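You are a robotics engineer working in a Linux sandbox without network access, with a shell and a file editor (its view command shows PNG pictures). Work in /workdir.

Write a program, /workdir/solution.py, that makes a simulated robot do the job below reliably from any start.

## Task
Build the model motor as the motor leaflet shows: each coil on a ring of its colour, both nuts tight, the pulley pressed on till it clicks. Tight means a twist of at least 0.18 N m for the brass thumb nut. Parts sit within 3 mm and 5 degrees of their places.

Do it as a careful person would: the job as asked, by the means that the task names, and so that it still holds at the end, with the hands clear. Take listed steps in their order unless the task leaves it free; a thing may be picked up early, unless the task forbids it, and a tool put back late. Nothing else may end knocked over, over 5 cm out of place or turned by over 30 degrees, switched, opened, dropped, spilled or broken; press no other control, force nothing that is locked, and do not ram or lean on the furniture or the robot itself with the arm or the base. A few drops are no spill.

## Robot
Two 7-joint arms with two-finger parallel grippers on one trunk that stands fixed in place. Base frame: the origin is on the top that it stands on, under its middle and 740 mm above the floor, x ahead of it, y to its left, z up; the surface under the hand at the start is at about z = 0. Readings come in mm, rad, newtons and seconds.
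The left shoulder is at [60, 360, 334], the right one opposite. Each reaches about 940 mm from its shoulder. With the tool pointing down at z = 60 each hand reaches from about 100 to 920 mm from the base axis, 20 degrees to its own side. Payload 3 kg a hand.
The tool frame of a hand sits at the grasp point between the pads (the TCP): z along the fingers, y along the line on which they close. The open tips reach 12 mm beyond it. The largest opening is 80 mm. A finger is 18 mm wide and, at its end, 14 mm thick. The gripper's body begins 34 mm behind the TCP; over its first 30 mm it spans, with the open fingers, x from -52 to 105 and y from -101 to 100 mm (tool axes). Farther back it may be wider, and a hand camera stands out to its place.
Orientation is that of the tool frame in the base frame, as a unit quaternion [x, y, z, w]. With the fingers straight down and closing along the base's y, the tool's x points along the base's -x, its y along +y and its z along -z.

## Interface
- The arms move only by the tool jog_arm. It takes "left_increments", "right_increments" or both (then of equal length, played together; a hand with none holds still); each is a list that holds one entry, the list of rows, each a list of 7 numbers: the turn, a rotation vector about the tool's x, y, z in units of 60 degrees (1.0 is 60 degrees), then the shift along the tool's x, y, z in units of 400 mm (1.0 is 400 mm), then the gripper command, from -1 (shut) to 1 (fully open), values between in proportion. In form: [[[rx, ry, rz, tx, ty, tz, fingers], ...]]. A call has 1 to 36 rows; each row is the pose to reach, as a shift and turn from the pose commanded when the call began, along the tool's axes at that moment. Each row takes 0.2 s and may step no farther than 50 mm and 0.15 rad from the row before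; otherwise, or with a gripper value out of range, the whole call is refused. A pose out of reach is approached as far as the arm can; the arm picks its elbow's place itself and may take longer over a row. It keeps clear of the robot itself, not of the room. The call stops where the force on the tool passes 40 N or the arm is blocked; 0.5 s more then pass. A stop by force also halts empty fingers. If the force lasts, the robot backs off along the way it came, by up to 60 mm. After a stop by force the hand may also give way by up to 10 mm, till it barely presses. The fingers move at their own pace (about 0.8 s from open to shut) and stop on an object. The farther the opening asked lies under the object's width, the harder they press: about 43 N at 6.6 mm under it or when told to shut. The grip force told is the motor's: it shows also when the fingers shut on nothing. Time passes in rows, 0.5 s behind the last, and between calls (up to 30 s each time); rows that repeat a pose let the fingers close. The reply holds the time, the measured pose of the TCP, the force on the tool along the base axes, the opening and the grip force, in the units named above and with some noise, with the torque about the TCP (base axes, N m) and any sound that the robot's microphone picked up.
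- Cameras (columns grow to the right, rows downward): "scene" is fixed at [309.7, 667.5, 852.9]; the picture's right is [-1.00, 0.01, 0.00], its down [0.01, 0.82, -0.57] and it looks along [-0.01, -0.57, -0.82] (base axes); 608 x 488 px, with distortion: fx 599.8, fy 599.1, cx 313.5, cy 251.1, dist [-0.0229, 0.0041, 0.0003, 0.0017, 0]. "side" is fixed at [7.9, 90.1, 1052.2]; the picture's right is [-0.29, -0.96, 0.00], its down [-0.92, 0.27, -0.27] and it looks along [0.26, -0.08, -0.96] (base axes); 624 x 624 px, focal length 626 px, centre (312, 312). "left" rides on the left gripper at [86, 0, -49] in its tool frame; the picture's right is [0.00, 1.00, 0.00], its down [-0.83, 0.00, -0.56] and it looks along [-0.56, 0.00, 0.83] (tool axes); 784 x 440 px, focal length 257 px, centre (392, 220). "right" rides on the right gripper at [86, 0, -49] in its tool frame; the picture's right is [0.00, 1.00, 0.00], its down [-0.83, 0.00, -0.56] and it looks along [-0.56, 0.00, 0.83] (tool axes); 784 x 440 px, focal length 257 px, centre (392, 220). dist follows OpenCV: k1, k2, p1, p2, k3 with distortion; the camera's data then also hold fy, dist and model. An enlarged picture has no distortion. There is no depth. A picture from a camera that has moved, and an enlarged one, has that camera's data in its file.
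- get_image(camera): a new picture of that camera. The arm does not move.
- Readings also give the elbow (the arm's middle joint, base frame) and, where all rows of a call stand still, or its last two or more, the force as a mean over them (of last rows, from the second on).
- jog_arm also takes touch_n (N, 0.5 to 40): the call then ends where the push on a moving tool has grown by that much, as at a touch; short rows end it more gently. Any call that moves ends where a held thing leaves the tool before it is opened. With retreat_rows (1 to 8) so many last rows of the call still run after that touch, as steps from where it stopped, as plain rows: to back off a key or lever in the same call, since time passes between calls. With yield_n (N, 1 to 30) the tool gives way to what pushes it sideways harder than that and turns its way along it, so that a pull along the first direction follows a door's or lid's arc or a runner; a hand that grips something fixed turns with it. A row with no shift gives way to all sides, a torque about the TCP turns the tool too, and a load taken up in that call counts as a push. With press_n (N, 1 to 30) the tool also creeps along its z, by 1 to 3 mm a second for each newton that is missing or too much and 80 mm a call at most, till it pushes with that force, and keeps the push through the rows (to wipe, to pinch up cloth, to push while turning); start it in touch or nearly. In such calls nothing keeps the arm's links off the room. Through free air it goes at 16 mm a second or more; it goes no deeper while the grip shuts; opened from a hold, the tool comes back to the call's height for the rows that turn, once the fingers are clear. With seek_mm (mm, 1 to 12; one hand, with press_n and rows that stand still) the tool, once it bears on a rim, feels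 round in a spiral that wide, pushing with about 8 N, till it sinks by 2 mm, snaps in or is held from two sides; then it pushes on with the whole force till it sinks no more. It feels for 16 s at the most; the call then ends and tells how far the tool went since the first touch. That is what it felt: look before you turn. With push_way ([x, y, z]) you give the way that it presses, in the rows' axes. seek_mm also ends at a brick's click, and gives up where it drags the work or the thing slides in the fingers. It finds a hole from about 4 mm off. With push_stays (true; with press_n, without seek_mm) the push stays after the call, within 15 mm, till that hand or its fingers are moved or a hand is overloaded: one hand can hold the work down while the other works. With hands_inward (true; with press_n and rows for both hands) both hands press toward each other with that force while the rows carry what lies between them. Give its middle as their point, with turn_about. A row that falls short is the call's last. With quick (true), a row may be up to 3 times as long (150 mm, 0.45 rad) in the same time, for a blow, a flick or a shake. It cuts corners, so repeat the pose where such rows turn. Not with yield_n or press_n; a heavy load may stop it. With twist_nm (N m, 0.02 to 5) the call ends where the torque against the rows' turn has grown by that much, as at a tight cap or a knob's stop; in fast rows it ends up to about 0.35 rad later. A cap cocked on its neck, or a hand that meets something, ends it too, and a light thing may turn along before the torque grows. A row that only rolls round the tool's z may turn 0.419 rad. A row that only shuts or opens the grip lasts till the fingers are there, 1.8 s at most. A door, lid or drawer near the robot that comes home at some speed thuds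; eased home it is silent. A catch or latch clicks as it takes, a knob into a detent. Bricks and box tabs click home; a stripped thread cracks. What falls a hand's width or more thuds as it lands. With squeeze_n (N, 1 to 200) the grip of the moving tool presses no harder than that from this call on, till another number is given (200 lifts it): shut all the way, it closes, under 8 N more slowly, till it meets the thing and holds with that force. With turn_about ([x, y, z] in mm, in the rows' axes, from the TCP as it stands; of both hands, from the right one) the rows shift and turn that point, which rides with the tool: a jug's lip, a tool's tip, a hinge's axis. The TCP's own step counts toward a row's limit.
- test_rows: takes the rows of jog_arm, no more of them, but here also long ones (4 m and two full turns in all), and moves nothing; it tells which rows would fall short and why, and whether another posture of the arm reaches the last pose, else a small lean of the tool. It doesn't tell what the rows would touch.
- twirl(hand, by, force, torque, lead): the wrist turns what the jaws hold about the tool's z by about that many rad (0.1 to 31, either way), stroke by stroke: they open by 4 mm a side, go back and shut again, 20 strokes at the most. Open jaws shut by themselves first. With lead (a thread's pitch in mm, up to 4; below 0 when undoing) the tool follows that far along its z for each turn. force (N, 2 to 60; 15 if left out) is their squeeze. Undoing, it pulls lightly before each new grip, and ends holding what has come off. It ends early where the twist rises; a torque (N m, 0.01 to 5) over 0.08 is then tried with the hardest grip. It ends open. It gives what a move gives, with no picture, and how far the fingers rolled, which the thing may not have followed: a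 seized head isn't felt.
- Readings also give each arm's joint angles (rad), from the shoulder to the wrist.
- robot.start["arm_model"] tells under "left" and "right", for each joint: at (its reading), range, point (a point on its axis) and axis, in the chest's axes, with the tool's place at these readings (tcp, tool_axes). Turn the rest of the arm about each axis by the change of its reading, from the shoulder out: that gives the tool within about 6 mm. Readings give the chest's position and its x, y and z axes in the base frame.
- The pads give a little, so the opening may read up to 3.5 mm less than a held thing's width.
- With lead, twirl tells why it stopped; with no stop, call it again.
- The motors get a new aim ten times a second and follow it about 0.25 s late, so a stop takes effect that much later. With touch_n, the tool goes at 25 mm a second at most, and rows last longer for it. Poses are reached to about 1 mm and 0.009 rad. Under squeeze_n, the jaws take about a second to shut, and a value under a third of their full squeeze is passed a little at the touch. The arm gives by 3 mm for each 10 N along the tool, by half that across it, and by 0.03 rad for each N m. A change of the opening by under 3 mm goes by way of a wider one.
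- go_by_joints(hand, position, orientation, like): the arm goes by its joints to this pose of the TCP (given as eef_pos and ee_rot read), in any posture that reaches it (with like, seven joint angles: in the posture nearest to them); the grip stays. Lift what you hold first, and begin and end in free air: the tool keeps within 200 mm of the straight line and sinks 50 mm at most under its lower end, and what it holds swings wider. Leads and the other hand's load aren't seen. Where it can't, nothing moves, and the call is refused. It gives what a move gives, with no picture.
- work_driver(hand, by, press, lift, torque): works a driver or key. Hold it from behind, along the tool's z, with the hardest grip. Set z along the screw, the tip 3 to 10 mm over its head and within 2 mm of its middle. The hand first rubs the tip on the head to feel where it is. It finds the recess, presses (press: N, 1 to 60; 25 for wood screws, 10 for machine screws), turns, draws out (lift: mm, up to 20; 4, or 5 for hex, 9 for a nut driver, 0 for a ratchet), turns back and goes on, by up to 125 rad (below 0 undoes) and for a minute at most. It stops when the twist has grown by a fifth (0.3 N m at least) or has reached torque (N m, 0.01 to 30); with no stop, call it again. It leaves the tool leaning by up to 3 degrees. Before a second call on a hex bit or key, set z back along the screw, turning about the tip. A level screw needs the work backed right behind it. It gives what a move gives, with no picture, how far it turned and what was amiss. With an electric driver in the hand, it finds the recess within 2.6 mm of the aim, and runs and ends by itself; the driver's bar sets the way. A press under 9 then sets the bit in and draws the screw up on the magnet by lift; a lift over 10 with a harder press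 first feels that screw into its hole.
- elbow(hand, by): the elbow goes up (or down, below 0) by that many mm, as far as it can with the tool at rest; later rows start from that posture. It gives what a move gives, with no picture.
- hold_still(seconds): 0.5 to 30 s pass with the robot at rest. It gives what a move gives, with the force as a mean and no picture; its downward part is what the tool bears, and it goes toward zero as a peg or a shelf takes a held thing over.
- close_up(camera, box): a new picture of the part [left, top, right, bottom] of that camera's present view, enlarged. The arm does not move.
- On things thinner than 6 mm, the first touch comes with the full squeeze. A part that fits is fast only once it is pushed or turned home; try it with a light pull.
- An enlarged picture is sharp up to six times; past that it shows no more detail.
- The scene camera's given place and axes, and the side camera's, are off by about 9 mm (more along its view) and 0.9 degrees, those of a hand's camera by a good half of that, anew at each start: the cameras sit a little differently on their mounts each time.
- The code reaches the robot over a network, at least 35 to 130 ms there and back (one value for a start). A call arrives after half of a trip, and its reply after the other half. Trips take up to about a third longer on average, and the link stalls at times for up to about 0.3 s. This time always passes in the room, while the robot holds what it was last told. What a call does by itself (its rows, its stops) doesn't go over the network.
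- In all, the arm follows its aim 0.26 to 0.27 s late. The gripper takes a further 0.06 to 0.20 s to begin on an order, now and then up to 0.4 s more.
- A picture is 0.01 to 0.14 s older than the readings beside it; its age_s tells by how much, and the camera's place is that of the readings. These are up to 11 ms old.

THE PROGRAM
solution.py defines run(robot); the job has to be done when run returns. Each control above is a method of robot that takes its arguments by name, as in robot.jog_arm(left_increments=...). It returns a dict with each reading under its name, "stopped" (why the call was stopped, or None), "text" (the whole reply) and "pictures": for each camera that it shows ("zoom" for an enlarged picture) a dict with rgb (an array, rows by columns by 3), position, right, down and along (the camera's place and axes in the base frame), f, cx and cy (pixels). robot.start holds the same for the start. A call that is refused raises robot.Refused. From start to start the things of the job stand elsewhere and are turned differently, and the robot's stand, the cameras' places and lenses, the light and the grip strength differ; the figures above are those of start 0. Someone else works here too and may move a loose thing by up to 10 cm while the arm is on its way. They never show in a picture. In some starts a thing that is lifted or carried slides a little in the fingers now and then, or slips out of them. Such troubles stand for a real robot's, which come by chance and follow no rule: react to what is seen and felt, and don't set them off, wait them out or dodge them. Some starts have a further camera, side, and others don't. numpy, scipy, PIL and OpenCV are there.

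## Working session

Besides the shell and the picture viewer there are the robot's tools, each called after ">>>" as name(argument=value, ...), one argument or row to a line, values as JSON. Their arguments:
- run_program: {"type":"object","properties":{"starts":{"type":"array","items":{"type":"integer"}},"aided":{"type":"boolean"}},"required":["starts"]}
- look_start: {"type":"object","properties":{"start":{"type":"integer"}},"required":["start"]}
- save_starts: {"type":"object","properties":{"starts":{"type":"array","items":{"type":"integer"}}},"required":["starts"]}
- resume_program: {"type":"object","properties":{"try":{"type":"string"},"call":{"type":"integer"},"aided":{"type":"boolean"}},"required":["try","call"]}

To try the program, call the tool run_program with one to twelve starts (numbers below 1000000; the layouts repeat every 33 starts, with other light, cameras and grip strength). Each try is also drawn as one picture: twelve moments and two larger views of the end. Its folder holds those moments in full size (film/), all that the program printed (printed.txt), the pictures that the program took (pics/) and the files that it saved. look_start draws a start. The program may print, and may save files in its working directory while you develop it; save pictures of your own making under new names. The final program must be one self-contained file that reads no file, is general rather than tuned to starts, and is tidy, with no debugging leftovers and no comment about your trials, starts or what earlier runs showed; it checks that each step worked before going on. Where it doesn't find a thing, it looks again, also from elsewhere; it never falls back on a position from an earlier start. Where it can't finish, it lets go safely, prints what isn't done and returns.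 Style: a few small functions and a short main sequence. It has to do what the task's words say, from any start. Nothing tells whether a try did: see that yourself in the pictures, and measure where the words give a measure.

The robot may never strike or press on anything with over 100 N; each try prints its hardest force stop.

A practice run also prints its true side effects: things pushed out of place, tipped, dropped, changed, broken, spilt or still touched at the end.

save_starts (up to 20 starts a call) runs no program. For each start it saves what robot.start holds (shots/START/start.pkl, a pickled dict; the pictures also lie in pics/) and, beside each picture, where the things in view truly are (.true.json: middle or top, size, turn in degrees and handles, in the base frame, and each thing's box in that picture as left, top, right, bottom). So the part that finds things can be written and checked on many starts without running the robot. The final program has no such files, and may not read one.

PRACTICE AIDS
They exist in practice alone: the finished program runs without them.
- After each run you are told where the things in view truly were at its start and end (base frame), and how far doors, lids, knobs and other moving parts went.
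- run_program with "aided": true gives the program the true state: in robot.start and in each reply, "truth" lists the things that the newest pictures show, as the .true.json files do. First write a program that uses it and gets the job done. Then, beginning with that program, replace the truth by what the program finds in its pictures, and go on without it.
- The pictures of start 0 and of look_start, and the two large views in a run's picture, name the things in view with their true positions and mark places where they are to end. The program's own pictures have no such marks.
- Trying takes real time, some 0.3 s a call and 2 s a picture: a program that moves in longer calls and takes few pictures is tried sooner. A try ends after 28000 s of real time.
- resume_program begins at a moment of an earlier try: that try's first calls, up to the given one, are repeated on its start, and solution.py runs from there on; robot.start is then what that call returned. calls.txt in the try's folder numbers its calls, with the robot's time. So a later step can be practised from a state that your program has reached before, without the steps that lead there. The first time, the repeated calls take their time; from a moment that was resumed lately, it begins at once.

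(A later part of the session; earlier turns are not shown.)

```bash
cd /workdir && cat src/d_plan.py src/e_see.py src/f_map.py
```

```text
# ---------------------------------------------------------------- planning moves

@dataclass(eq=False)
class Plan:
    """A working pose of a hand, the place over it from which it is approached, and the posture there."""
    hand: Hand
    pos: np.ndarray
    rot: np.ndarray
    over: np.ndarray
    cost: float = 0.0
    q: np.ndarray = None
    opening: float = 80.0  # of the fingers, at its widest
    thing: Thing = None  # that it takes, or is to put in place
    held: Thing = None  # the same in the tool frame
    stroke: np.ndarray = None  # by which it pushes a thing

    def apart(self, other):
        """How much two plans for one thing differ, in mm and degrees together."""
        return (np.linalg.norm(self.pos - other.pos) + 40 * np.linalg.norm(self.rot - other.rot)
                + 0.5 * angle(self.held.axis, other.held.axis))

    def room(self, cloud):
        """How far the hand keeps from a cloud on its way in; if it meets the cloud, 0 or less."""
        room = np.inf
        for pos in (self.pos, (self.pos + self.over) / 2, self.over):
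            if room > 0:
                room = min(room, clearance(pos, self.rot, hand_boxes(self.opening), cloud))
        return room

    def short(self, distance):
        """The place on the way in that is so far short of the working pose."""
        return self.pos + distance * unit(self.over - self.pos)

    def resembles(self, other):
        return self.hand is other.hand and (abs(self.q - other.q) < [0.15] * 6 + [1.0]).all()


def robot_cloud(hands):
    """The robot's own fixed parts: the mast, and the arms' pedestals and shoulders."""
    mast = Shape(((0, 0, 50, 0, 110), (-30, 0, 35, 110, 500), (25, 0, 35, 70, 125)))
    pedestal = Shape(((-35, 0, 95, 0, 30), (0, 0, 80, 0, 34), (0, 0, 103, 34, 90), (0, 0, 96, 90, 270), (0, 0, 120, 270, 400)))
    return np.vstack([mast.skin] + [pedestal.skin + hand.chain.shoulder * [1, 0.986, 0] for hand in hands])


def arm_clearance(joints, cloud, cap=30.0):
    """How far the wrist and the forearm keep from a cloud and from the other arm, given the joints' points."""
    balls = np.array([joints[5], (joints[5] + joints[6]) / 2, 0.7 * joints[5] + 0.3 * joints[3], joints[3]])
    near = cloud[cloud[:, 2] > balls[:, 2].min() - 90]
    return min((cdist(near, balls) - 60).min(initial=cap), cdist(balls, joints[:1] * [1, -1, 1]).min() - 210)


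def with_room(plans, cloud, least=0.5):
    """Those plans that leave the hand room on its way in, with the lack of room added to their cost."""
    plans = [plan for plan in plans if lowest(plan.pos, plan.rot, hand_boxes(plan.opening)) > 0.8]
    if plans:
        cloud = cloud[KDTree([plan.pos[:2] for plan in plans]).query(cloud[:, :2])[0] < 220]
    rooms = [plan.room(cloud) for plan in plans]
    return [replace(plan, cost=plan.cost + 90 / (room + 1.5)) for plan, room in zip(plans, rooms) if room >= least]


def postures(chain, plans, wrists, since):
    """The postures in which an arm reaches some plans, the cheapest first: plan, cost, posture at work and over it."""
    seeds, owner = chain.seeds(np.array([plan.pos for plan in plans]), wrists, since)
    if not len(owner):
        return []
    pos, rot, over = (np.array([getattr(plan, key) for plan in plans])[owner] for key in ("pos", "rot", "over"))
    q, good = chain.solve(pos, rot, seeds)
    q_over, good_over = chain.solve(over, rot, q, steps=16)
    strain = np.maximum(abs(chain.strain(q)), abs(chain.strain(q_over)))
    cost = (8 * (strain ** 12).sum(1) + 2 * abs(q[:, 2]) + 2 * abs(q[:, 4]) + 2 * abs(q_over - q).max(1)
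            + (3 if wrist(since) else 0.4) * abs(q_over - since).max(1))
    return [(plans[owner[k]], cost[k], q[k], q_over[k]) for k in cost.argsort() if good[k] and good_over[k]]


def reachable(plans, cloud, wrists=(0,), holding=None):
    """Those plans that their arm reaches with some ways of the wrist, or from a posture in which it holds a thing."""
    found, cloud, wrists = {}, cloud[cloud[:, 2] > 25], wrists if holding is None else [wrist(holding)]
    for hand in {plan.hand for plan in plans}:
        own = [plan for plan in plans if plan.hand is hand]
        for plan, cost, q, q_over in postures(hand.chain, own, wrists, hand.q if holding is None else holding):
            if wrist(q_over) in wrists and (plan, wrist(q_over)) not in found:
                room = min(arm_clearance(joints, cloud) for joints in hand.chain.forward(np.array([q, q_over]))[2])
                if room > 0:
                    cost += plan.cost + 0.3 * (30 - room) + 15 * abs(wrist(q_over))
                    found[plan, wrist(q_over)] = replace(plan, q=q_over, cost=cost)
    return sorted(found.values(), key=lambda plan: plan.cost)


def route_room(hand, way, cloud):
    """The room to spare as the joints go evenly from posture to posture, and how cramped the way is between its ends."""
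    legs = [np.linspace(a, b, int(abs(b - a).max() * 16) + 3) for a, b in zip(way, way[1:])]
    pos, rot, joints, _ = hand.chain.forward(np.vstack(legs))
    rooms = np.array([min(hand.room_at(p, r, cloud), arm_clearance(j, cloud) + 10) for p, r, j in zip(pos, rot, joints)])
    ends, away = np.maximum(rooms[[0, -1]], 0) - 3, cdist(pos, pos[[0, -1]])
    needed = np.minimum(min(8, *ends), rooms[0] - 3 + 0.3 * away[:, 0])
    wished = (ends + 0.15 * away).min(1, initial=22)
    return (rooms - needed).min(), (np.maximum(wished - rooms, 0) ** 2).sum()


def steadied(hand, start, end, depth=3):
    """The stops after start, with more put in where the joints' even way would swing wide or tip a held thing."""
    chain, q, middle = hand.chain, (start[2] + end[2])[None] / 2, (start[0] + end[0]) / 2
    (pos,), (rot,), _, _ = chain.forward(q)
    up = unit(start[1][2] + end[1][2])
    if not depth or (np.linalg.norm(pos - middle) < 45 and abs(start[2] - end[2])[:6].max() < 1.0
                     and angle(rot[2], up) < (7 if hand.held else 20)):
        return [end]
    places, upright = np.linspace(middle, [*pos[:2], middle[2]], 6), swing(rot @ up, UP) @ rot
    found, good = chain.solve(places, upright[None], q.repeat(6, 0), steps=16)
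    good &= gap(places, chain.shoulder) > min(gap(start[0], chain.shoulder), gap(end[0], chain.shoulder), 400) - 20
    stop = (places[good][0], upright, found[good][0]) if good.any() else (pos, rot, q[0])
    return steadied(hand, start, stop, depth - 1) + steadied(hand, stop, end, depth - 1)


def routes(hand, goal):
    """Ways to a goal (position, rotation, posture) as lists of such stops: the direct one, then ever higher ones."""
    start = hand.pos, hand.rot, hand.q
    for level, ahead in product((0, 150, 200, 260, 340, 420), (-np.inf, 370)):
        stops = [start]
        for pos, rot, q in (start, goal):
            raised = np.maximum(pos, [ahead if abs(pos[1]) < 600 else -np.inf, -np.inf, level])
            for outward in (0, 50, 100) if np.linalg.norm(raised - pos) > 20 else ():
                stop = raised + outward * unit((pos - hand.chain.shoulder) * [1, 1, 0])
                (posture,), (good,) = hand.chain.solve(stop[None], rot[None], q[None], steps=16)
                if good:
                    stops.append((stop, rot, posture))
                    break
        yield [stop for leg in zip(stops, stops[1:] + [goal]) for stop in steadied(hand, *leg)]


def travel(plan, cloud, retreats=2):
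    """Takes the hand to the place over a plan by the lowest way that is well clear; False if there is no way."""
    hand, ways = plan.hand, []
    for stops in routes(hand, (plan.over, plan.rot, plan.q)):
        spare, cramp = route_room(hand, [hand.q] + [stop[2] for stop in stops], cloud)
        if spare > 0:
            ways.append((cramp, stops))
            if cramp < 10:
                break
    if min([w[0] for w in ways], default=99) >= 10: log("   poor route", hand.side, hand.pos, plan.over, [round(w[0]) for w in ways], hand.q.round(2).tolist(), plan.q.round(2).tolist())
    if not ways:
        return retreats > 0 and not hand.held and retreat(hand, cloud) and travel(plan, cloud, retreats - 1)
    for pos, rot, q in min(ways, key=lambda way: way[0])[1]:
        here = hand.pos, hand.rot, hand.q
        if not hand.go(pos, rot, q, abs(q - hand.q).max() < 1.5 and hand.room_to(pos, rot, cloud) > 6):
            return False
        if np.linalg.norm(pos - here[0]) > 20:
            hand.trail.append(here)
    return True


def retreat(hand, cloud):
    """Takes a low hand up by its shoulder and elbow, or else a stop back along its trail; False if it does not go."""
    if hand.pos[2] > 210:
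        return False
    lifts = hand.q - np.outer([0.5, 0.3, 0], np.eye(7)[1]) - np.outer([0, 0.3, 0.5], np.eye(7)[3])
    stops = [stop for stop in zip(*hand.chain.forward(lifts)[:2], lifts) if stop[0][2] > hand.pos[2] + 40 and not hand.held]
    stops.sort(key=lambda stop: route_room(hand, [hand.q, stop[2]], cloud)[1])
    for pos, rot, q in stops + ([hand.trail.pop()] if hand.trail else []):
        log("   RETREAT", hand.side, hand.pos, pos, len(stops))
        if route_room(hand, [hand.q, q], cloud)[0] > 0 and hand.go(pos, rot, q, hand.room_to(pos, rot, cloud) > 1):
            return True
    return False

# ---------------------------------------------------------------- seeing: outlines against edges

FAINT = 0.05  # the contrast of an edge that counts half


class View:
    """A picture from a hand's camera."""

    def __init__(self, picture, hand):
        self.hand, self.rgb, self.f = hand, np.ascontiguousarray(picture["rgb"], np.uint8), picture["f"]
        self.centre = np.array([picture["cx"], picture["cy"]]) - 0.5
        self.place = np.array(picture["position"], float)
        self.given = Rotation.from_matrix(np.transpose([picture[k] for k in ("right", "down", "along")])).as_matrix()
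        self.tool, self.fingers = (hand.pos, hand.rot), [corners[:6] for corners in hand_boxes(hand.width)]
        self.fields = {}

    @property
    def eye(self):
        return self.place + self.given @ self.hand.mount[:3]

    @property
    def axes(self):
        return self.given @ spin(self.hand.mount[3:])

    @cached_property
    def hsv(self):
        return cv2.cvtColor((self.rgb / self.hand.white).astype(np.float32) / 255, cv2.COLOR_RGB2HSV)

    def project(self, points):
        local = (points - self.eye) @ self.axes
        return self.centre + self.f * local[..., :2] / np.maximum(local[..., 2:], 1)

    def rays(self, pixels):
        flat = (pixels - self.centre) / self.f
        return np.concatenate([flat, np.ones_like(flat[..., :1])], -1) @ self.axes.T

    def inside(self, pixels):
        return ((pixels > 3) & (pixels < np.array(self.rgb.shape[1::-1]) - 4)).all(-1)

    def shows(self, points):
        """Which points are in the picture and not behind the fingers."""
        pos, rot = self.tool
        return self.inside(self.project(points)) & ~behind_boxes((points - pos) @ rot, (self.eye - pos) @ rot,
                                                                 *self.fingers)

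    def clear(self):
        """The picture's pixels that the fingers leave free."""
        mask = np.ones(self.rgb.shape[:2], np.uint8)
        for low, high in zip(*self.fingers):
            corners = np.array(list(product(*zip(low - 3, high + 3)))) @ self.tool[1].T + self.tool[0]
            cv2.fillConvexPoly(mask, cv2.convexHull(self.project(corners).astype(np.int32)), 0)
        return mask

    def pixel(self, point):
        """The size of a pixel at a point."""
        return max((point - self.eye) @ self.axes[:, 2], 1) / self.f

    def shrink(self, point, size):
        """The factor by which to shrink the picture for pixels of about that size at a point."""
        return 2 ** (np.clip(round(2 * np.log2(size / self.pixel(point))), 0, 8) / 2)

    def edges(self, shrink):
        """Each pixel's contrast, and the contrast times the cosine and the sine of twice its direction."""
        if shrink not in self.fields:
            image = cv2.resize(self.rgb, None, fx=1 / shrink, fy=1 / shrink, interpolation=cv2.INTER_AREA)
            image = cv2.GaussianBlur(image.astype(np.float32), (0, 0), 0.6)
            logs = np.log(image + 25)
            logs -= 0.7 * logs.mean(2, keepdims=True)  # colour counts more than shade
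            x, y = (cv2.Scharr(logs, -1, *way) / 10 for way in ((1, 0), (0, 1)))
            xx, yy, xy = (x * x).sum(2), (y * y).sum(2), (x * y).sum(2)
            strength = np.sqrt(xx + yy) + 1e-6
            self.fields[shrink] = np.dstack([strength, (xx - yy) / strength, 2 * xy / strength])
        return self.fields[shrink]

    def across(self, pixels, normals, shrink):
        """The contrast at pixels, and how much of it runs along the normals (from -1 to 1)."""
        field = sample(self.edges(shrink), (pixels + 0.5) / shrink - 0.5)
        x, y = normals[..., 0], normals[..., 1]
        return field[..., 0], (field[..., 1] * (x * x - y * y) + field[..., 2] * 2 * x * y) / (field[..., 0] + 1e-9)


def white_of(views):
    """A camera's colour cast, from the bright, pale surfaces that it saw."""
    pixels = np.vstack([view.rgb[::8, ::8].reshape(-1, 3) for view in views]) + 1.0
    pixels = pixels[pixels.max(1) < 250]
    pale = pixels[pixels.min(1) > np.percentile(pixels.min(1), 65)]
    return np.median(pale / pale.mean(1, keepdims=True), 0)


def sample(image, pixels):
    return cv2.remap(image, pixels.astype(np.float32), None, cv2.INTER_LINEAR)


def behind_boxes(points, eye, low, high):
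    a, b = ((bound - points[:, None]) / (eye - points + 1e-9)[:, None] for bound in (low, high))
    return (np.maximum(np.minimum(a, b).max(2), 0) < np.minimum(np.maximum(a, b).min(2), 1)).any(1)


def behind(points, eye, thing):
    """Which points a thing hides from an eye."""
    points, eye = (points - thing.pos) @ thing.rot, (eye - thing.pos) @ thing.rot
    hidden = np.zeros(len(points), bool)
    if thing.shape.rods:
        rods, way = np.array(thing.shape.rods, float), (eye - points + 1e-9)[:, None]
        off, flat = points[:, None, :2] - rods[:, :2], (way[..., :2] ** 2).sum(2)
        middle = -(off * way[..., :2]).sum(2) / flat
        half = np.sqrt(np.maximum(middle ** 2 - ((off ** 2).sum(2) - (rods[:, 2] - 0.1) ** 2) / flat, 0))
        a, b = ((z - points[:, 2:]) / way[..., 2] for z in (rods[:, 3] + 0.1, rods[:, 4] - 0.1))
        enter, leave = np.maximum(middle - half, np.minimum(a, b)), np.minimum(middle + half, np.maximum(a, b))
        hidden |= (np.maximum(enter, 0) < np.minimum(leave, 1)).any(1)
    for x, y, bottom, top in thing.shape.blocks:
        hidden |= behind_boxes(points, eye, np.array([[-x, -y, bottom]]) + 0.1, np.array([[x, y, top]]) - 0.1)
    return hidden


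def outline(thing, view, screens=()):
    """The edges that a thing should show in a view: their points, their normals in the picture, their lengths there."""
    eye, parts = (view.eye - thing.pos) @ thing.rot, [thing.shape.rims]
    for x, y, radius, bottom, top in thing.shape.rods:
        bearing, reach = np.arctan2(eye[1] - y, eye[0] - x), gap(eye, np.array([x, y, 0]))
        for side in (-1, 1) if reach > radius and top - bottom > 4 else ():
            t = bearing + side * np.arccos(radius / reach)
            foot = x + radius * np.cos(t), y + radius * np.sin(t)
            parts.append(line((*foot, bottom), (*foot, top)))
    edges = np.vstack(parts)
    points, stretches = thing.at(edges[:, :3]), edges[:, 3:] @ thing.rot.T
    seen, raised = view.shows(points), points + 1.5 * unit(view.eye - points)
    for screen in (thing, *screens):
        seen &= ~behind(raised, view.eye, screen)
    along = view.project(points[seen] + stretches[seen] / 2) - view.project(points[seen] - stretches[seen] / 2)
    return points[seen], unit(along)[:, ::-1] * [1, -1], np.linalg.norm(along, axis=1)


def agreement(thing, view, shifts, size, screens=()):
    """For each shift of a thing, how well a view's edges follow its outline; and the outline's length in mm."""
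    points, normals, lengths = outline(thing, view, screens)
    if len(points) < 8:
        return np.zeros(len(shifts)), 0.0
    contrast, along = view.across(view.project(points + shifts[:, None]), normals, view.shrink(thing.middle, size))
    return (along * contrast / (contrast + FAINT)) @ lengths / lengths.sum(), lengths.sum() * view.pixel(thing.middle)


def misfits(thing, view, size, screens=()):
    """For the outline's points: how far off the nearest edge is (pixels), its weight, and the pull per mm of a shift."""
    points, normals, lengths = outline(thing, view, screens)
    if len(points) < 8:
        return np.zeros((0, 3)), np.zeros(0), np.zeros(0), np.zeros((0, 3))
    shrink, pixels, steps = view.shrink(thing.middle, size), view.project(points), np.arange(-3, 3.1, 0.5)
    contrast, along = view.across(pixels[:, None] + steps[:, None] * shrink * normals[:, None], normals[:, None], shrink)
    profile = gaussian_filter1d(contrast * np.maximum(along, 0), 1.0, axis=1, mode="nearest")
    before, here, after = profile[:, :-2], profile[:, 1:-1], profile[:, 2:]
    merit = (here > before) * (here >= after) * here / (here + FAINT) * np.exp(-steps[1:-1] ** 2 / 8)
    best = np.arange(len(points)), merit.argmax(1)
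    offsets = steps[1:-1][best[1]] + 0.25 * (before - after)[best] / ((before - 2 * here + after)[best] - 1e-9)
    slope = np.c_[normals, -((pixels - view.centre) / view.f * normals).sum(1)] @ view.axes.T
    pull = slope * view.f / shrink / ((points - view.eye) @ view.axes[:, 2:])
    return points, np.clip(offsets, -3, 3), merit[best] * np.minimum(lengths / shrink / 3, 1), pull


def robust_step(jacobian, offsets, weights, give, gone):
    """The change that best removes offsets, where each unknown may give so much and has gone so far already."""
    change, stiffness = np.zeros(len(give)), 1 / (np.asarray(give, float) + 1e-6) ** 2
    for spread in (1.5, 0.8, 0.5, 0.4):
        weighted = jacobian.T * weights / (1 + ((offsets - jacobian @ change) / spread) ** 2)
        change = np.linalg.solve(weighted @ jacobian + np.diag(stiffness), weighted @ offsets - stiffness * gone)
    return change


def fit(thing, views, give, sizes, axes=np.eye(3), screens=()):
    """A thing moved onto the views' edges; give is how far it may shift along and turn about the axes (mm, rad)."""
    thing, gone = replace(thing), np.zeros(6)
    for size in sizes:
        points, offsets, weights, pull = map(np.concatenate, zip(*[misfits(thing, v, size, screens) for v in views]))
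        middle = thing.middle
        jacobian = np.c_[pull @ axes, np.cross(points - middle, pull) @ axes]
        change = robust_step(jacobian, offsets, weights, give, gone)
        gone, twist = gone + change, spin(axes @ change[3:])
        thing.pos, thing.rot = middle + axes @ change[:3] + twist @ (thing.pos - middle), twist @ thing.rot
    scores, lengths = np.transpose([np.hstack(agreement(thing, v, np.zeros((1, 3)), sizes[-1], screens)) for v in views])
    thing.score = scores @ lengths / (lengths.sum() + 10)
    return thing


# ---------------------------------------------------------------- seeing: the heights of the surroundings

CELL, CORNER, CELLS = 8.0, np.array([-160.0, -1000.0]), (115, 250)
FLOOR = -740.0


def texture(view):
    """A picture's fine pattern at even contrast, blank where the fingers are."""
    image = cv2.GaussianBlur(np.log(view.rgb.mean(2, dtype=np.float32) + 30), (0, 0), 0.6)
    fine = image - cv2.GaussianBlur(image, (0, 0), 2.5)
    return fine / np.sqrt(cv2.GaussianBlur(fine ** 2, (0, 0), 2.5) + 0.015 ** 2) * view.clear()


def level_map(view, z):
    """The matrix that takes (x, y, 1) on a level plane to a view's pixels."""
    lens = np.array([[view.f, 0, view.centre[0]], [0, view.f, view.centre[1]], [0, 0, 1]])
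    return lens @ view.axes.T @ np.c_[np.eye(3)[:, :2], z * UP - view.eye]


def matched_points(view, others, patterns):
    """The points (in the camera's axes) at which a view's pattern is found again in others from the same height."""
    levels = view.eye[2] - 1 / np.linspace(1 / (view.eye[2] + 20), 1 / (view.eye[2] - 300), 110)
    best, found = np.zeros((2, *patterns[view][::2, ::2].shape), np.float32)
    for z in (FLOOR, *levels):
        back, likeness = np.linalg.inv(level_map(view, z)), []
        for other in others:
            warped = cv2.warpPerspective(patterns[other], level_map(other, z) @ back, view.rgb.shape[1::-1],
                                         flags=cv2.INTER_LINEAR | cv2.WARP_INVERSE_MAP)
            likeness.append(cv2.GaussianBlur(cv2.pyrDown(patterns[view] * warped), (0, 0), 1.0))
        score = (np.sum(likeness, 0) - np.min(likeness, 0)) / (len(others) - 1)
        found[score > best], best = z, np.maximum(best, score)
    contrast = view.edges(1)[..., 0]
    on_edge = (contrast > 0.6 * cv2.dilate(contrast, np.ones((9, 9), np.uint8)))[::2, ::2]
    rows, columns = np.nonzero((best > 0.36) & on_edge & (found > FLOOR))
    rays = view.rays(2.0 * np.c_[columns, rows])
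    return rays * ((found[rows, columns] - view.eye[2]) / rays[:, 2])[:, None] @ view.axes


def relief(views):
    """For each of a row of views, the points in space that it shares with its neighbours."""
    patterns = {view: texture(view) for view in views}
    return {view: matched_points(view, sorted(views, key=lambda v: abs(v.eye[1] - view.eye[1]))[1:5], patterns)
            for view in views}


def agreed_points(reliefs):
    """The raised points that at least three views found, in the base frame."""
    clouds = [view.eye + points @ view.axes.T for view, points in reliefs.items()]
    clouds = [cloud[cloud[:, 2] > 12] for cloud in clouds]
    points = np.vstack(clouds)
    votes = sum(np.isfinite(KDTree(cloud).query(points, distance_upper_bound=5)[0]) for cloud in clouds)
    return points[votes >= 3]


def obstacles(points, things):
    """A cloud for all that stands about, from seen points; what these show of known things is left out."""
    for thing in things:
        points = points[KDTree(thing.skin).query(points)[0] > 14]
    cells = ((points[:, :2] - CORNER) // CELL).astype(int)
    inside = ((cells >= 0) & (cells < CELLS)).all(1)
    tops, counts = np.zeros((2, *CELLS), np.float32)
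    np.maximum.at(tops, tuple(cells[inside].T), points[inside, 2])
    np.add.at(counts, tuple(cells[inside].T), 1)
    tops[cv2.blur(counts, (3, 3)) < 1] = 0
    tops = cv2.morphologyEx(tops, cv2.MORPH_CLOSE, np.ones((5, 5), np.uint8))
    _, islands, sizes, _ = cv2.connectedComponentsWithStats((tops > 0).astype(np.uint8))
    tops[sizes[islands, cv2.CC_STAT_AREA] < 40] = 0
    ahead = int((350 - CORNER[0]) / CELL)  # the plain tops and the backs of tall things out there do not show
    tall = np.where(tops[ahead:] > 190, tops[ahead:] + 40, 0)
    tops[ahead:] = np.maximum(tops[ahead:], cv2.dilate(tall, np.ones((9, 1), np.uint8), anchor=(0, 8)))
    sides = cv2.erode(tops, np.ones((3, 3), np.uint8))
    return np.array([(*(CORNER + CELL * (np.array(cell) + 0.5)), z) for cell in zip(*np.nonzero(tops))
                     for z in np.arange(tops[cell], min(sides[cell] + 8, tops[cell] - 1), -14)]).reshape(-1, 3)
```

```bash
cd /workdir && cat src/g_find.py src/h_bench.py
```

```text
# ---------------------------------------------------------------- seeing: finding things

# From which hue to which, and the least saturation.
TINTS = {"red": (-14, 11, 0.35), "orange": (12, 24, 0.5), "bronze": (20, 34, 0.58), "wood": (26, 38, 0.38),
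         "yellow": (33, 60, 0.38), "green": (120, 147, 0.38), "blue": (214, 240, 0.3), "copper": (8, 30, 0.4),
         "gleam": (20, 60, 0.18)}
SURE = 0.48  # the score from which a thing counts as seen


def tinted(hsv, tint):
    low, high, least = TINTS[tint]
    return ((hsv[..., 0] - low) % 360 < high - low) & (hsv[..., 1] > least) & (hsv[..., 2] > 0.06)


def colours(view, points):
    columns, rows = view.project(points[view.shows(points)]).round().astype(int).T
    return view.hsv[rows, columns]


def likely(kind, view, places):
    """Those places that are in view and have the tints of a kind about them."""
    lift = min(0.8 * kind.shape.height, 45 if kind is ROTOR else SLAB_TOP) * UP
    places = places[view.inside(view.project(places + lift))]
    for tint in kind.tints:
        if len(places):
            side = int(2 * kind.reach / view.pixel(places.mean(0) + lift)) + 1
            near = cv2.blur(tinted(view.hsv, tint).astype(np.float32), (side, side))
            places = places[map_coordinates(near, view.project(places + lift).T[::-1], order=0) > kind.share]
    return places


def resting(kind, tilts):
    """The ways in which a kind can lie on a level surface at some tilts, with its middle over the origin."""
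    poses = []
    for tilt in tilts:
        step = 6 if kind.shape.blocks else 15 if tilt % 180 else 360
        for yaw in range(0, 180 if kind.reversible else 360, step):
            thing = Thing(kind, np.zeros(3), turn("z", yaw) @ turn("x", tilt))
            poses.append(thing.moved(-np.r_[thing.middle[:2], thing.skin[:, 2].min()]))
    return poses


def best(things):
    return max(things, key=lambda thing: thing.score)


def nearest(views, thing, count):
    return sorted(views, key=lambda view: gap(view.eye, thing.pos))[:count]


def apart(things, least):
    """The best things, without those that lie near a better one."""
    kept = []
    for thing in sorted(things, key=lambda thing: -thing.score):
        if all(gap(thing.middle, other.middle) > least for other in kept):
            kept.append(thing)
    return kept


def guesses(poses, view, places, size, screens):
    """The poses and places at which a thing's outline follows a view's edges best."""
    side = max(view.eye[2] / 7, 25)
    patches = np.unique(places // [side, side, 5], axis=0, return_inverse=True)[1].ravel()
    for patch in np.unique(patches):
        own = places[patches == patch]
        scores = np.array([agreement(pose.moved(own.mean(0)), view, own - own.mean(0), size, screens)[0]
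                           for pose in poses])
        while scores.max() > 0.22:
            pose, place = np.unravel_index(scores.argmax(), scores.shape)
            yield replace(poses[pose].moved(own[place]), score=scores.max())
            scores[:, gap(own, own[place]) < 20] = 0


def overlap(thing, view):
    """How well a thing covers the patch of its tint, from 0 to 1."""
    points = grid(thing.middle, thing.kind.reach + 9, max(1.2, thing.kind.reach / 20))
    points = points[view.shows(points) & (gap(points, thing.middle) < thing.kind.reach + 9)]
    covered, hsv = behind(points + 50 * unit(points - view.eye), view.eye, thing), colours(view, points)
    patch = tinted(hsv, thing.kind.tints[0])
    if patch.sum() < 20:
        return 0.0
    patch |= tinted(hsv, "copper") & (thing.shape is BOBBIN)
    patch |= tinted(hsv, "gleam") & (hsv[:, 2] > 0.85) & covered
    return (covered & patch).sum() / (covered | patch).sum()


def scales(thing, views, size):
    """Pixel sizes to fit at, from size down to the finest that the views give."""
    finest = max(0.3, min(view.pixel(thing.middle) for view in views))
    return [*np.geomspace(max(size, finest), finest, 4), finest]


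def settled(thing, views, size, screens=()):
    """A resting thing, fitted to views from a guess that is good to about size."""
    loose = thing.kind is ROTOR or thing.kind is BRIDGE and thing.axis[2] < 0.999
    thing = fit(thing, views, [8, 8, 0.1 + 3 * loose, 0.1 * loose, 0.1 * loose, 0.2], scales(thing, views, size),
                screens=screens)
    if thing.kind.small or thing.kind is STAND:
        thing.score = (thing.score + np.mean([overlap(thing, view) for view in views])) / 2
    return thing


def placed(thing, view, shifts, screens=()):
    """A thing at that one of some shifts at which its outline follows a view's edges best."""
    scores = agreement(thing, view, shifts, 1.0, screens)[0]
    return replace(thing.moved(shifts[scores.argmax()]), score=scores.max())


def examined(kind, place, views, screens):
    """The small thing that lies within about 10 mm of a place, in the resting pose that suits the views best."""
    rough = [placed(pose.moved(place), views[0], grid(np.zeros(3), 10, 1), screens) for pose in resting(kind, kind.tilts)]
    for pose in rough:
        pose.score += overlap(pose, views[0]) + (abs(pose.axis[2]) > 0.9)
    return best(settled(pose, views, 1.2, screens) for pose in sorted(rough, key=lambda pose: -pose.score)[:5])


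def search(kind, views, places, count=1, screens=(), least=SURE):
    """The things of a kind that views show at some places, the best first; places lie on a grid of 2 mm."""
    size, found = 2.0 if kind.small or kind is SPACER else 4.0, []
    places = places[~((places - places[:1])[:, :2].round() % size).any(1)]
    for tilt in kind.tilts[:1 if kind.small else None]:
        poses, rough = resting(kind, [tilt]), []
        for view in views:
            own = places[abs(places[:, 1] - view.eye[1]) < (110 if len(views) > 4 else np.inf)]
            rough += guesses(poses, view, likely(kind, view, own), size, screens)
        for thing in apart(rough, max(10, kind.reach / 2))[:6 + 2 * count if kind.tints else 30]:
            own = nearest([view for view in views if view.shows(thing.middle[None])[0]], thing, 6)
            own = [view for view in own if view.hand is own[0].hand][:3]
            if own:
                found.append(examined(kind, thing.pos, own, screens) if kind.small else settled(thing, own, size, screens))
        found = apart([thing for thing in found if thing.score > least], 15)
        if sum(thing.score > SURE + 0.15 for thing in found) >= count:
            break
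    return found


def calibrate(plate, views, size):
    """Fits the mount of one hand's camera, and the plate's place, to its views of the plate."""
    hand, gone = views[0].hand, np.r_[np.zeros(6), views[0].hand.mount]
    for size in np.geomspace(size, 0.35, 9):
        rows = []
        for view in views:
            points, offsets, weights, pull = misfits(plate, view, size)
            rows.append(np.c_[pull, np.cross(points - plate.pos, pull), -pull @ view.axes,
                              -np.cross(points - view.eye, pull) @ view.axes, offsets, weights])
        rows = np.vstack(rows)
        change = robust_step(rows[:, :12], rows[:, 12], rows[:, 13], [50, 50, 0, 0, 0, 0.2] + [4] * 3 + [0.008] * 3, gone)
        gone = gone + change
        plate, hand.mount = replace(plate, pos=plate.pos + change[:3], rot=spin(change[3:6]) @ plate.rot), gone[6:]
    return fit(plate, views, np.zeros(6), [0.35])



# ---------------------------------------------------------------- the bench

EYE, SIGHT = np.array([86.0, 0.0, -49.0]), np.array([-0.56, 0.0, 0.83])  # a hand's camera in the tool frame


class Bench:
    """The hands, and what is known of the things about them."""

    def __init__(self, robot):
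        self.hands = [Hand(robot, side) for side in ("left", "right")]
        self.surroundings = robot_cloud(self.hands)
        self.motor = self.stand = None  # the motor is the base plate with all that sits on it
        self.stand_place = None  # where the stand was first seen
        self.wanted = list(PARTS)  # the kinds of the parts that are not yet on the motor
        self.loose = []
        self.last = None  # the plan that a hand last went for
        self.failed = []  # plans that came to nothing in this step

    def things(self):
        return [thing for thing in (self.motor, self.stand, *self.loose) if thing]

    def parts(self, kind):
        return [thing for thing in self.loose if thing.kind is kind]

    def cloud(self, *without):
        return np.vstack([self.surroundings] + [thing.skin for thing in self.things() if thing not in without])

    def add(self, kind, seat):
        """Notes that a part is on the motor."""
        self.wanted.remove(kind)
        self.failed = []
        self.motor = self.motor.plus(kind.shape.at(seat))

    def park(self, hand):
        """Takes a hand high up to its own side; False if it does not get there."""
        side = np.sign(hand.chain.shoulder[1])
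        pos = np.array([150.0, 750.0 * side, 380.0])
        if gap(hand.pos, pos) < 20:
            return True
        plans = reachable([Plan(hand, pos, pointing(yaw * side), pos) for yaw in (75, 0, 150)], self.surroundings)
        for _ in range(4):
            if any(travel(plan, self.cloud()) for plan in plans):
                return True
            if not retreat(hand, self.cloud()):
                hand.jog(hand.aim[0] + 40 * UP, touch_n=10)
        return False

    def ranked(self, plans):
        """Plans, the cheapest first, where those that are like ones that went wrong cost more."""
        plans = [replace(plan, cost=plan.cost + 30 * sum(map(plan.resembles, self.failed))) for plan in plans]
        return sorted(plans, key=lambda plan: plan.cost)

    def arrive(self, plans, retreats=2):
        """Takes a hand over the first plan that proves possible, the other hand out of its way; None if none does."""
        tried, failures = [], Counter()
        for plan in self.ranked(plans):
            hand, group = plan.hand, (plan.hand, round(plan.rot[2, 0], 1))
            if failures[group] >= 6 or any(map(plan.resembles, tried)):
                continue
            tried.append(plan)
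            failures[group] += 1
            self.last = plan
            if not self.park(self.hands[hand is self.hands[0]]):
                raise Trouble("the other arm does not get out of the way")
            if hand.may_reach(plan.over, plan.rot):
                if not hand.held and abs(hand.width - plan.opening) > 1.5:
                    hand.fingers(plan.opening)
                if travel(plan, self.cloud()) and hand.can_jog(plan.pos, plan.rot):
                    return plan
            self.failed += [plan, plan]
        if retreats and tried and retreat(tried[-1].hand, self.cloud()):
            return self.arrive(plans, retreats - 1)
        return None

    def refind(self, views, *screens):
        """Notes where some views show the motor."""
        before = self.motor
        self.motor = refound(self.motor, views, screens)
        log("   motor", self.motor.pos, self.motor.pos - before.pos, round(np.degrees(np.arctan2(self.motor.rot[1, 0], self.motor.rot[0, 0])), 2), round(self.motor.score, 2))
        if self.motor.score < 0.8 * SURE:
            raise Trouble("the base plate is not where it was")

    def levels(self, centre, reach):
        """The places about a centre at which a loose part could rest: on the table, on the stand and on the motor."""
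        flat = grid(centre * [1, 1, 0], reach, 2)
        on_stand = self.stand.covers(flat) if self.stand else np.zeros(len(flat), bool)
        over_motor = flat[self.motor.covers(flat) & (gap(flat, self.motor.pos) > 20)]
        rods, on_motor = np.array(self.motor.shape.rods), []
        margins = cdist(over_motor[:, :2], self.motor.at(rods[:, :3] * [1, 1, 0])[:, :2]) - rods[:, 2]
        for z in {*rods[rods[:, 2] > 40, 4], *(block[3] for block in self.motor.shape.blocks)}:
            rising = (rods[:, 3] < z + 10) & (rods[:, 4] > z)
            on_motor.append(over_motor[(margins[:, rising] > 11).all(1)] + z * UP)
        return flat[~on_stand & ~self.motor.covers(flat)], flat[on_stand] + SLAB_TOP * UP, np.vstack(on_motor)


def look(hand, point=None, span=None):
    """A view from a hand's camera: all of it, or enlarged so that it is about span wide at a point."""
    if point is None:
        return View(hand.robot.get_image(camera=hand.side)["pictures"][hand.side], hand)
    lens = hand.robot.start["pictures"][hand.side]
    size = np.array(lens["rgb"].shape[1::-1])
    x, y, depth = np.array([[0, 1, 0], np.cross(SIGHT, [0, 1, 0]), SIGHT]) @ (hand.rot.T @ (point - hand.pos) - EYE)
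    half = size * np.clip(span * lens["f"] / depth / size[0], 1 / 6, 1) / 2
    middle = np.clip(size / 2 + lens["f"] * np.array([x, y]) / depth, half, size - half)
    reply = hand.robot.close_up(camera=hand.side, box=np.r_[middle - half, middle + half].round().astype(int).tolist())
    return View(reply["pictures"]["zoom"], hand)


def sweep(bench, hand, attempt, middle=0.0, reach=900.0):
    """Wide and enlarged views from high over a hand's half of the table; each attempt takes them from elsewhere."""
    side, shift = np.sign(hand.chain.shoulder[1]), (0, 40, -40)[attempt % 3]
    rot, pairs = pointing(-90 * side, 34), []
    eyes = [np.array([x + shift, side * (20 + 100 * k + shift), 480])
            for k, x in enumerate((300, 380, 260, 340, 410, 280, 360, 290, 370))]
    for eye in eyes[::1 if abs(hand.pos[1]) < 400 else -1]:
        pos = eye - rot @ EYE
        if abs(eye[1] - middle) < reach and bench.arrive(reachable([Plan(hand, pos, rot, pos)], bench.surroundings)):
            pairs.append((look(hand), look(hand, eye * [1, 1, 0], 730)))
    return [wide for wide, _ in pairs], [large for _, large in pairs]


def near_views(bench, hands, target, wishes):
    """Views of a point from close by, one for each tilt wished for, with the hand turned another way for each."""
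    cloud, views = bench.cloud(), []
    for wish in wishes:
        plans = []
        for hand, yaw, tilt, distance in product(hands, range(0, 360, 20), set(wishes), (200, 280)):
            rot = pointing(yaw, tilt)
            pos = target - rot @ (EYE + distance * SIGHT)
            if all(angle(rot[:, 1], view.tool[1][:, 1]) > 55 for view in views):
                plans.append(Plan(hand, pos, rot, pos, 4 * (tilt != wish) + distance / 10))
        if plan := bench.arrive(reachable(with_room(plans, cloud, 20), cloud)):
            views.append(look(plan.hand, target, 380))
    return views


def take_stock(bench, wide, large):
    """Finds the stand and the loose parts in the views of a sweep; each is first looked for where its kind is kept."""
    area, found = (bench.motor.pos, (346, 540)), []
    for found_stand in search(STAND, wide, np.vstack(bench.levels(*area)[:2]) * [1, 1, 0])[:1]:
        if not bench.stand:
            bench.stand, bench.stand_place = found_stand, found_stand.pos
        elif gap(found_stand.pos, bench.stand.pos) > 4:
            bench.stand = found_stand
    table, stand, motor = bench.levels(*area)
    clear = table[KDTree(bench.surroundings[:, :2]).query(table[:, :2], distance_upper_bound=20)[0] > 20]
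    orders = {SPACER: (stand, motor, clear), ROTOR: (np.vstack([table, stand * [1, 1, 0]]), stand, motor)}
    for kind, count in Counter(bench.wanted).items():
        own = []
        for places in orders.get(kind, (table, stand, motor)):
            if sum(thing.score > SURE + 0.06 for thing in own) < count:
                least = SURE if places is motor else 0.85 * SURE
                own = apart(own + search(kind, large, places, count, [bench.motor], least), 15)
        found += own[:count + 2]
    bench.loose = []
    for thing in apart(found, 12):
        if len(bench.parts(thing.kind)) < bench.wanted.count(thing.kind):
            bench.loose.append(thing)


def survey(bench, attempt):
    """Finds the base plate, fits the cameras to it, finds the parts and maps all else; gives the rings' colours."""
    bench.motor = bench.stand = None
    wide, large = {}, {}
    for hand in bench.hands:
        hand.jog(np.array([min(hand.pos[0], 520), hand.pos[1], 400.0]))
    for hand in bench.hands:
        wide[hand], large[hand] = sweep(bench, hand, attempt)
        hand.mount, hand.white = np.zeros(6), white_of(wide[hand])
    plates = search(PLATE, sum(wide.values(), []), grid(np.array([380.0, 0.0, 0.0]), (300, 760), 2))
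    if not plates:
        raise Trouble("the base plate is not to be seen")
    far = {}
    for hand in bench.hands:
        far[hand] = nearest(wide[hand], plates[0], 4) + nearest(large[hand], plates[0], 4)
    for hand in sorted(bench.hands, key=lambda hand: -gap(hand.chain.shoulder, plates[0].pos)):
        bench.motor = calibrate(plates[0], far[hand], 10)
    reliefs = {view: points for views in wide.values() for view, points in relief(views).items()}
    bench.surroundings = np.vstack([robot_cloud(bench.hands), obstacles(agreed_points(reliefs), [bench.motor])])
    for hand in bench.hands[::-1]:
        near = near_views(bench, [hand], bench.motor.at(30 * UP), (0, 34, 0, 34))
        plate = calibrate(bench.motor, far[hand] + near, 6)
        bench.motor = plate if len(near) > 2 else bench.motor
    take_stock(bench, sum(wide.values(), []), sum(large.values(), []))
    bench.surroundings = np.vstack([robot_cloud(bench.hands), obstacles(agreed_points(reliefs), bench.things())])
    for spacer in bench.parts(SPACER):
        if bench.stand and bench.stand.covers(spacer.pos) and spacer.axis[2] > 0.96:
            bench.stand = bench.stand.plus(PEG.at(spacer.within(bench.stand.pos, bench.stand.rot).pos))
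    rings = [ring_tint(sum(large.values(), []), bench.motor.at(core + SLAB_TOP * UP)) for core in CORES]
    if any(rings.count(tint) != 2 for tint in COILS):
        raise Trouble("the colours of the rings are not clear")
    return rings


def ring_tint(views, centre):
    """The colour of the ring round a core."""
    hsv = np.vstack([colours(view, centre + ring(15.7, 40)) for view in views if gap(view.eye, centre) < 200])
    return max(COILS, key=lambda tint: tinted(hsv, tint).sum())


def look_round(bench, attempt, screens):
    """Finds the motor, the stand and the loose parts anew, from above."""
    wide, large = [], []
    for hand in bench.hands:
        own = sweep(bench, hand, attempt - 1, bench.motor.pos[1], 480)
        wide, large = wide + own[0], large + own[1]
    bench.motor = refound(bench.motor, nearest(wide, bench.motor, 3), screens, 160)
    take_stock(bench, wide, large)


def refound(motor, views, screens, reach=24):
    """The motor as some views show it: about where it was, or else pushed aside by up to reach."""
    found = best(settled(motor, views, size, screens) for size in (1.5, 4.0))
    if found.score < SURE + 0.1:
        poses = [Thing(motor.kind, np.zeros(3), turn("z", yaw) @ motor.rot) for yaw in np.linspace(-reach, reach, 17) / 4]
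        for guess in apart(guesses(poses, views[0], grid(motor.pos, reach, 4), 4.0, screens), 10)[:4]:
            other = settled(guess, views, 4.0, screens)
            found = other if other.score > max(found.score + 0.05, 0.8 * SURE) else found
    dump("motor", views, guess=motor, found=[found], screens=list(screens))
    return found
```

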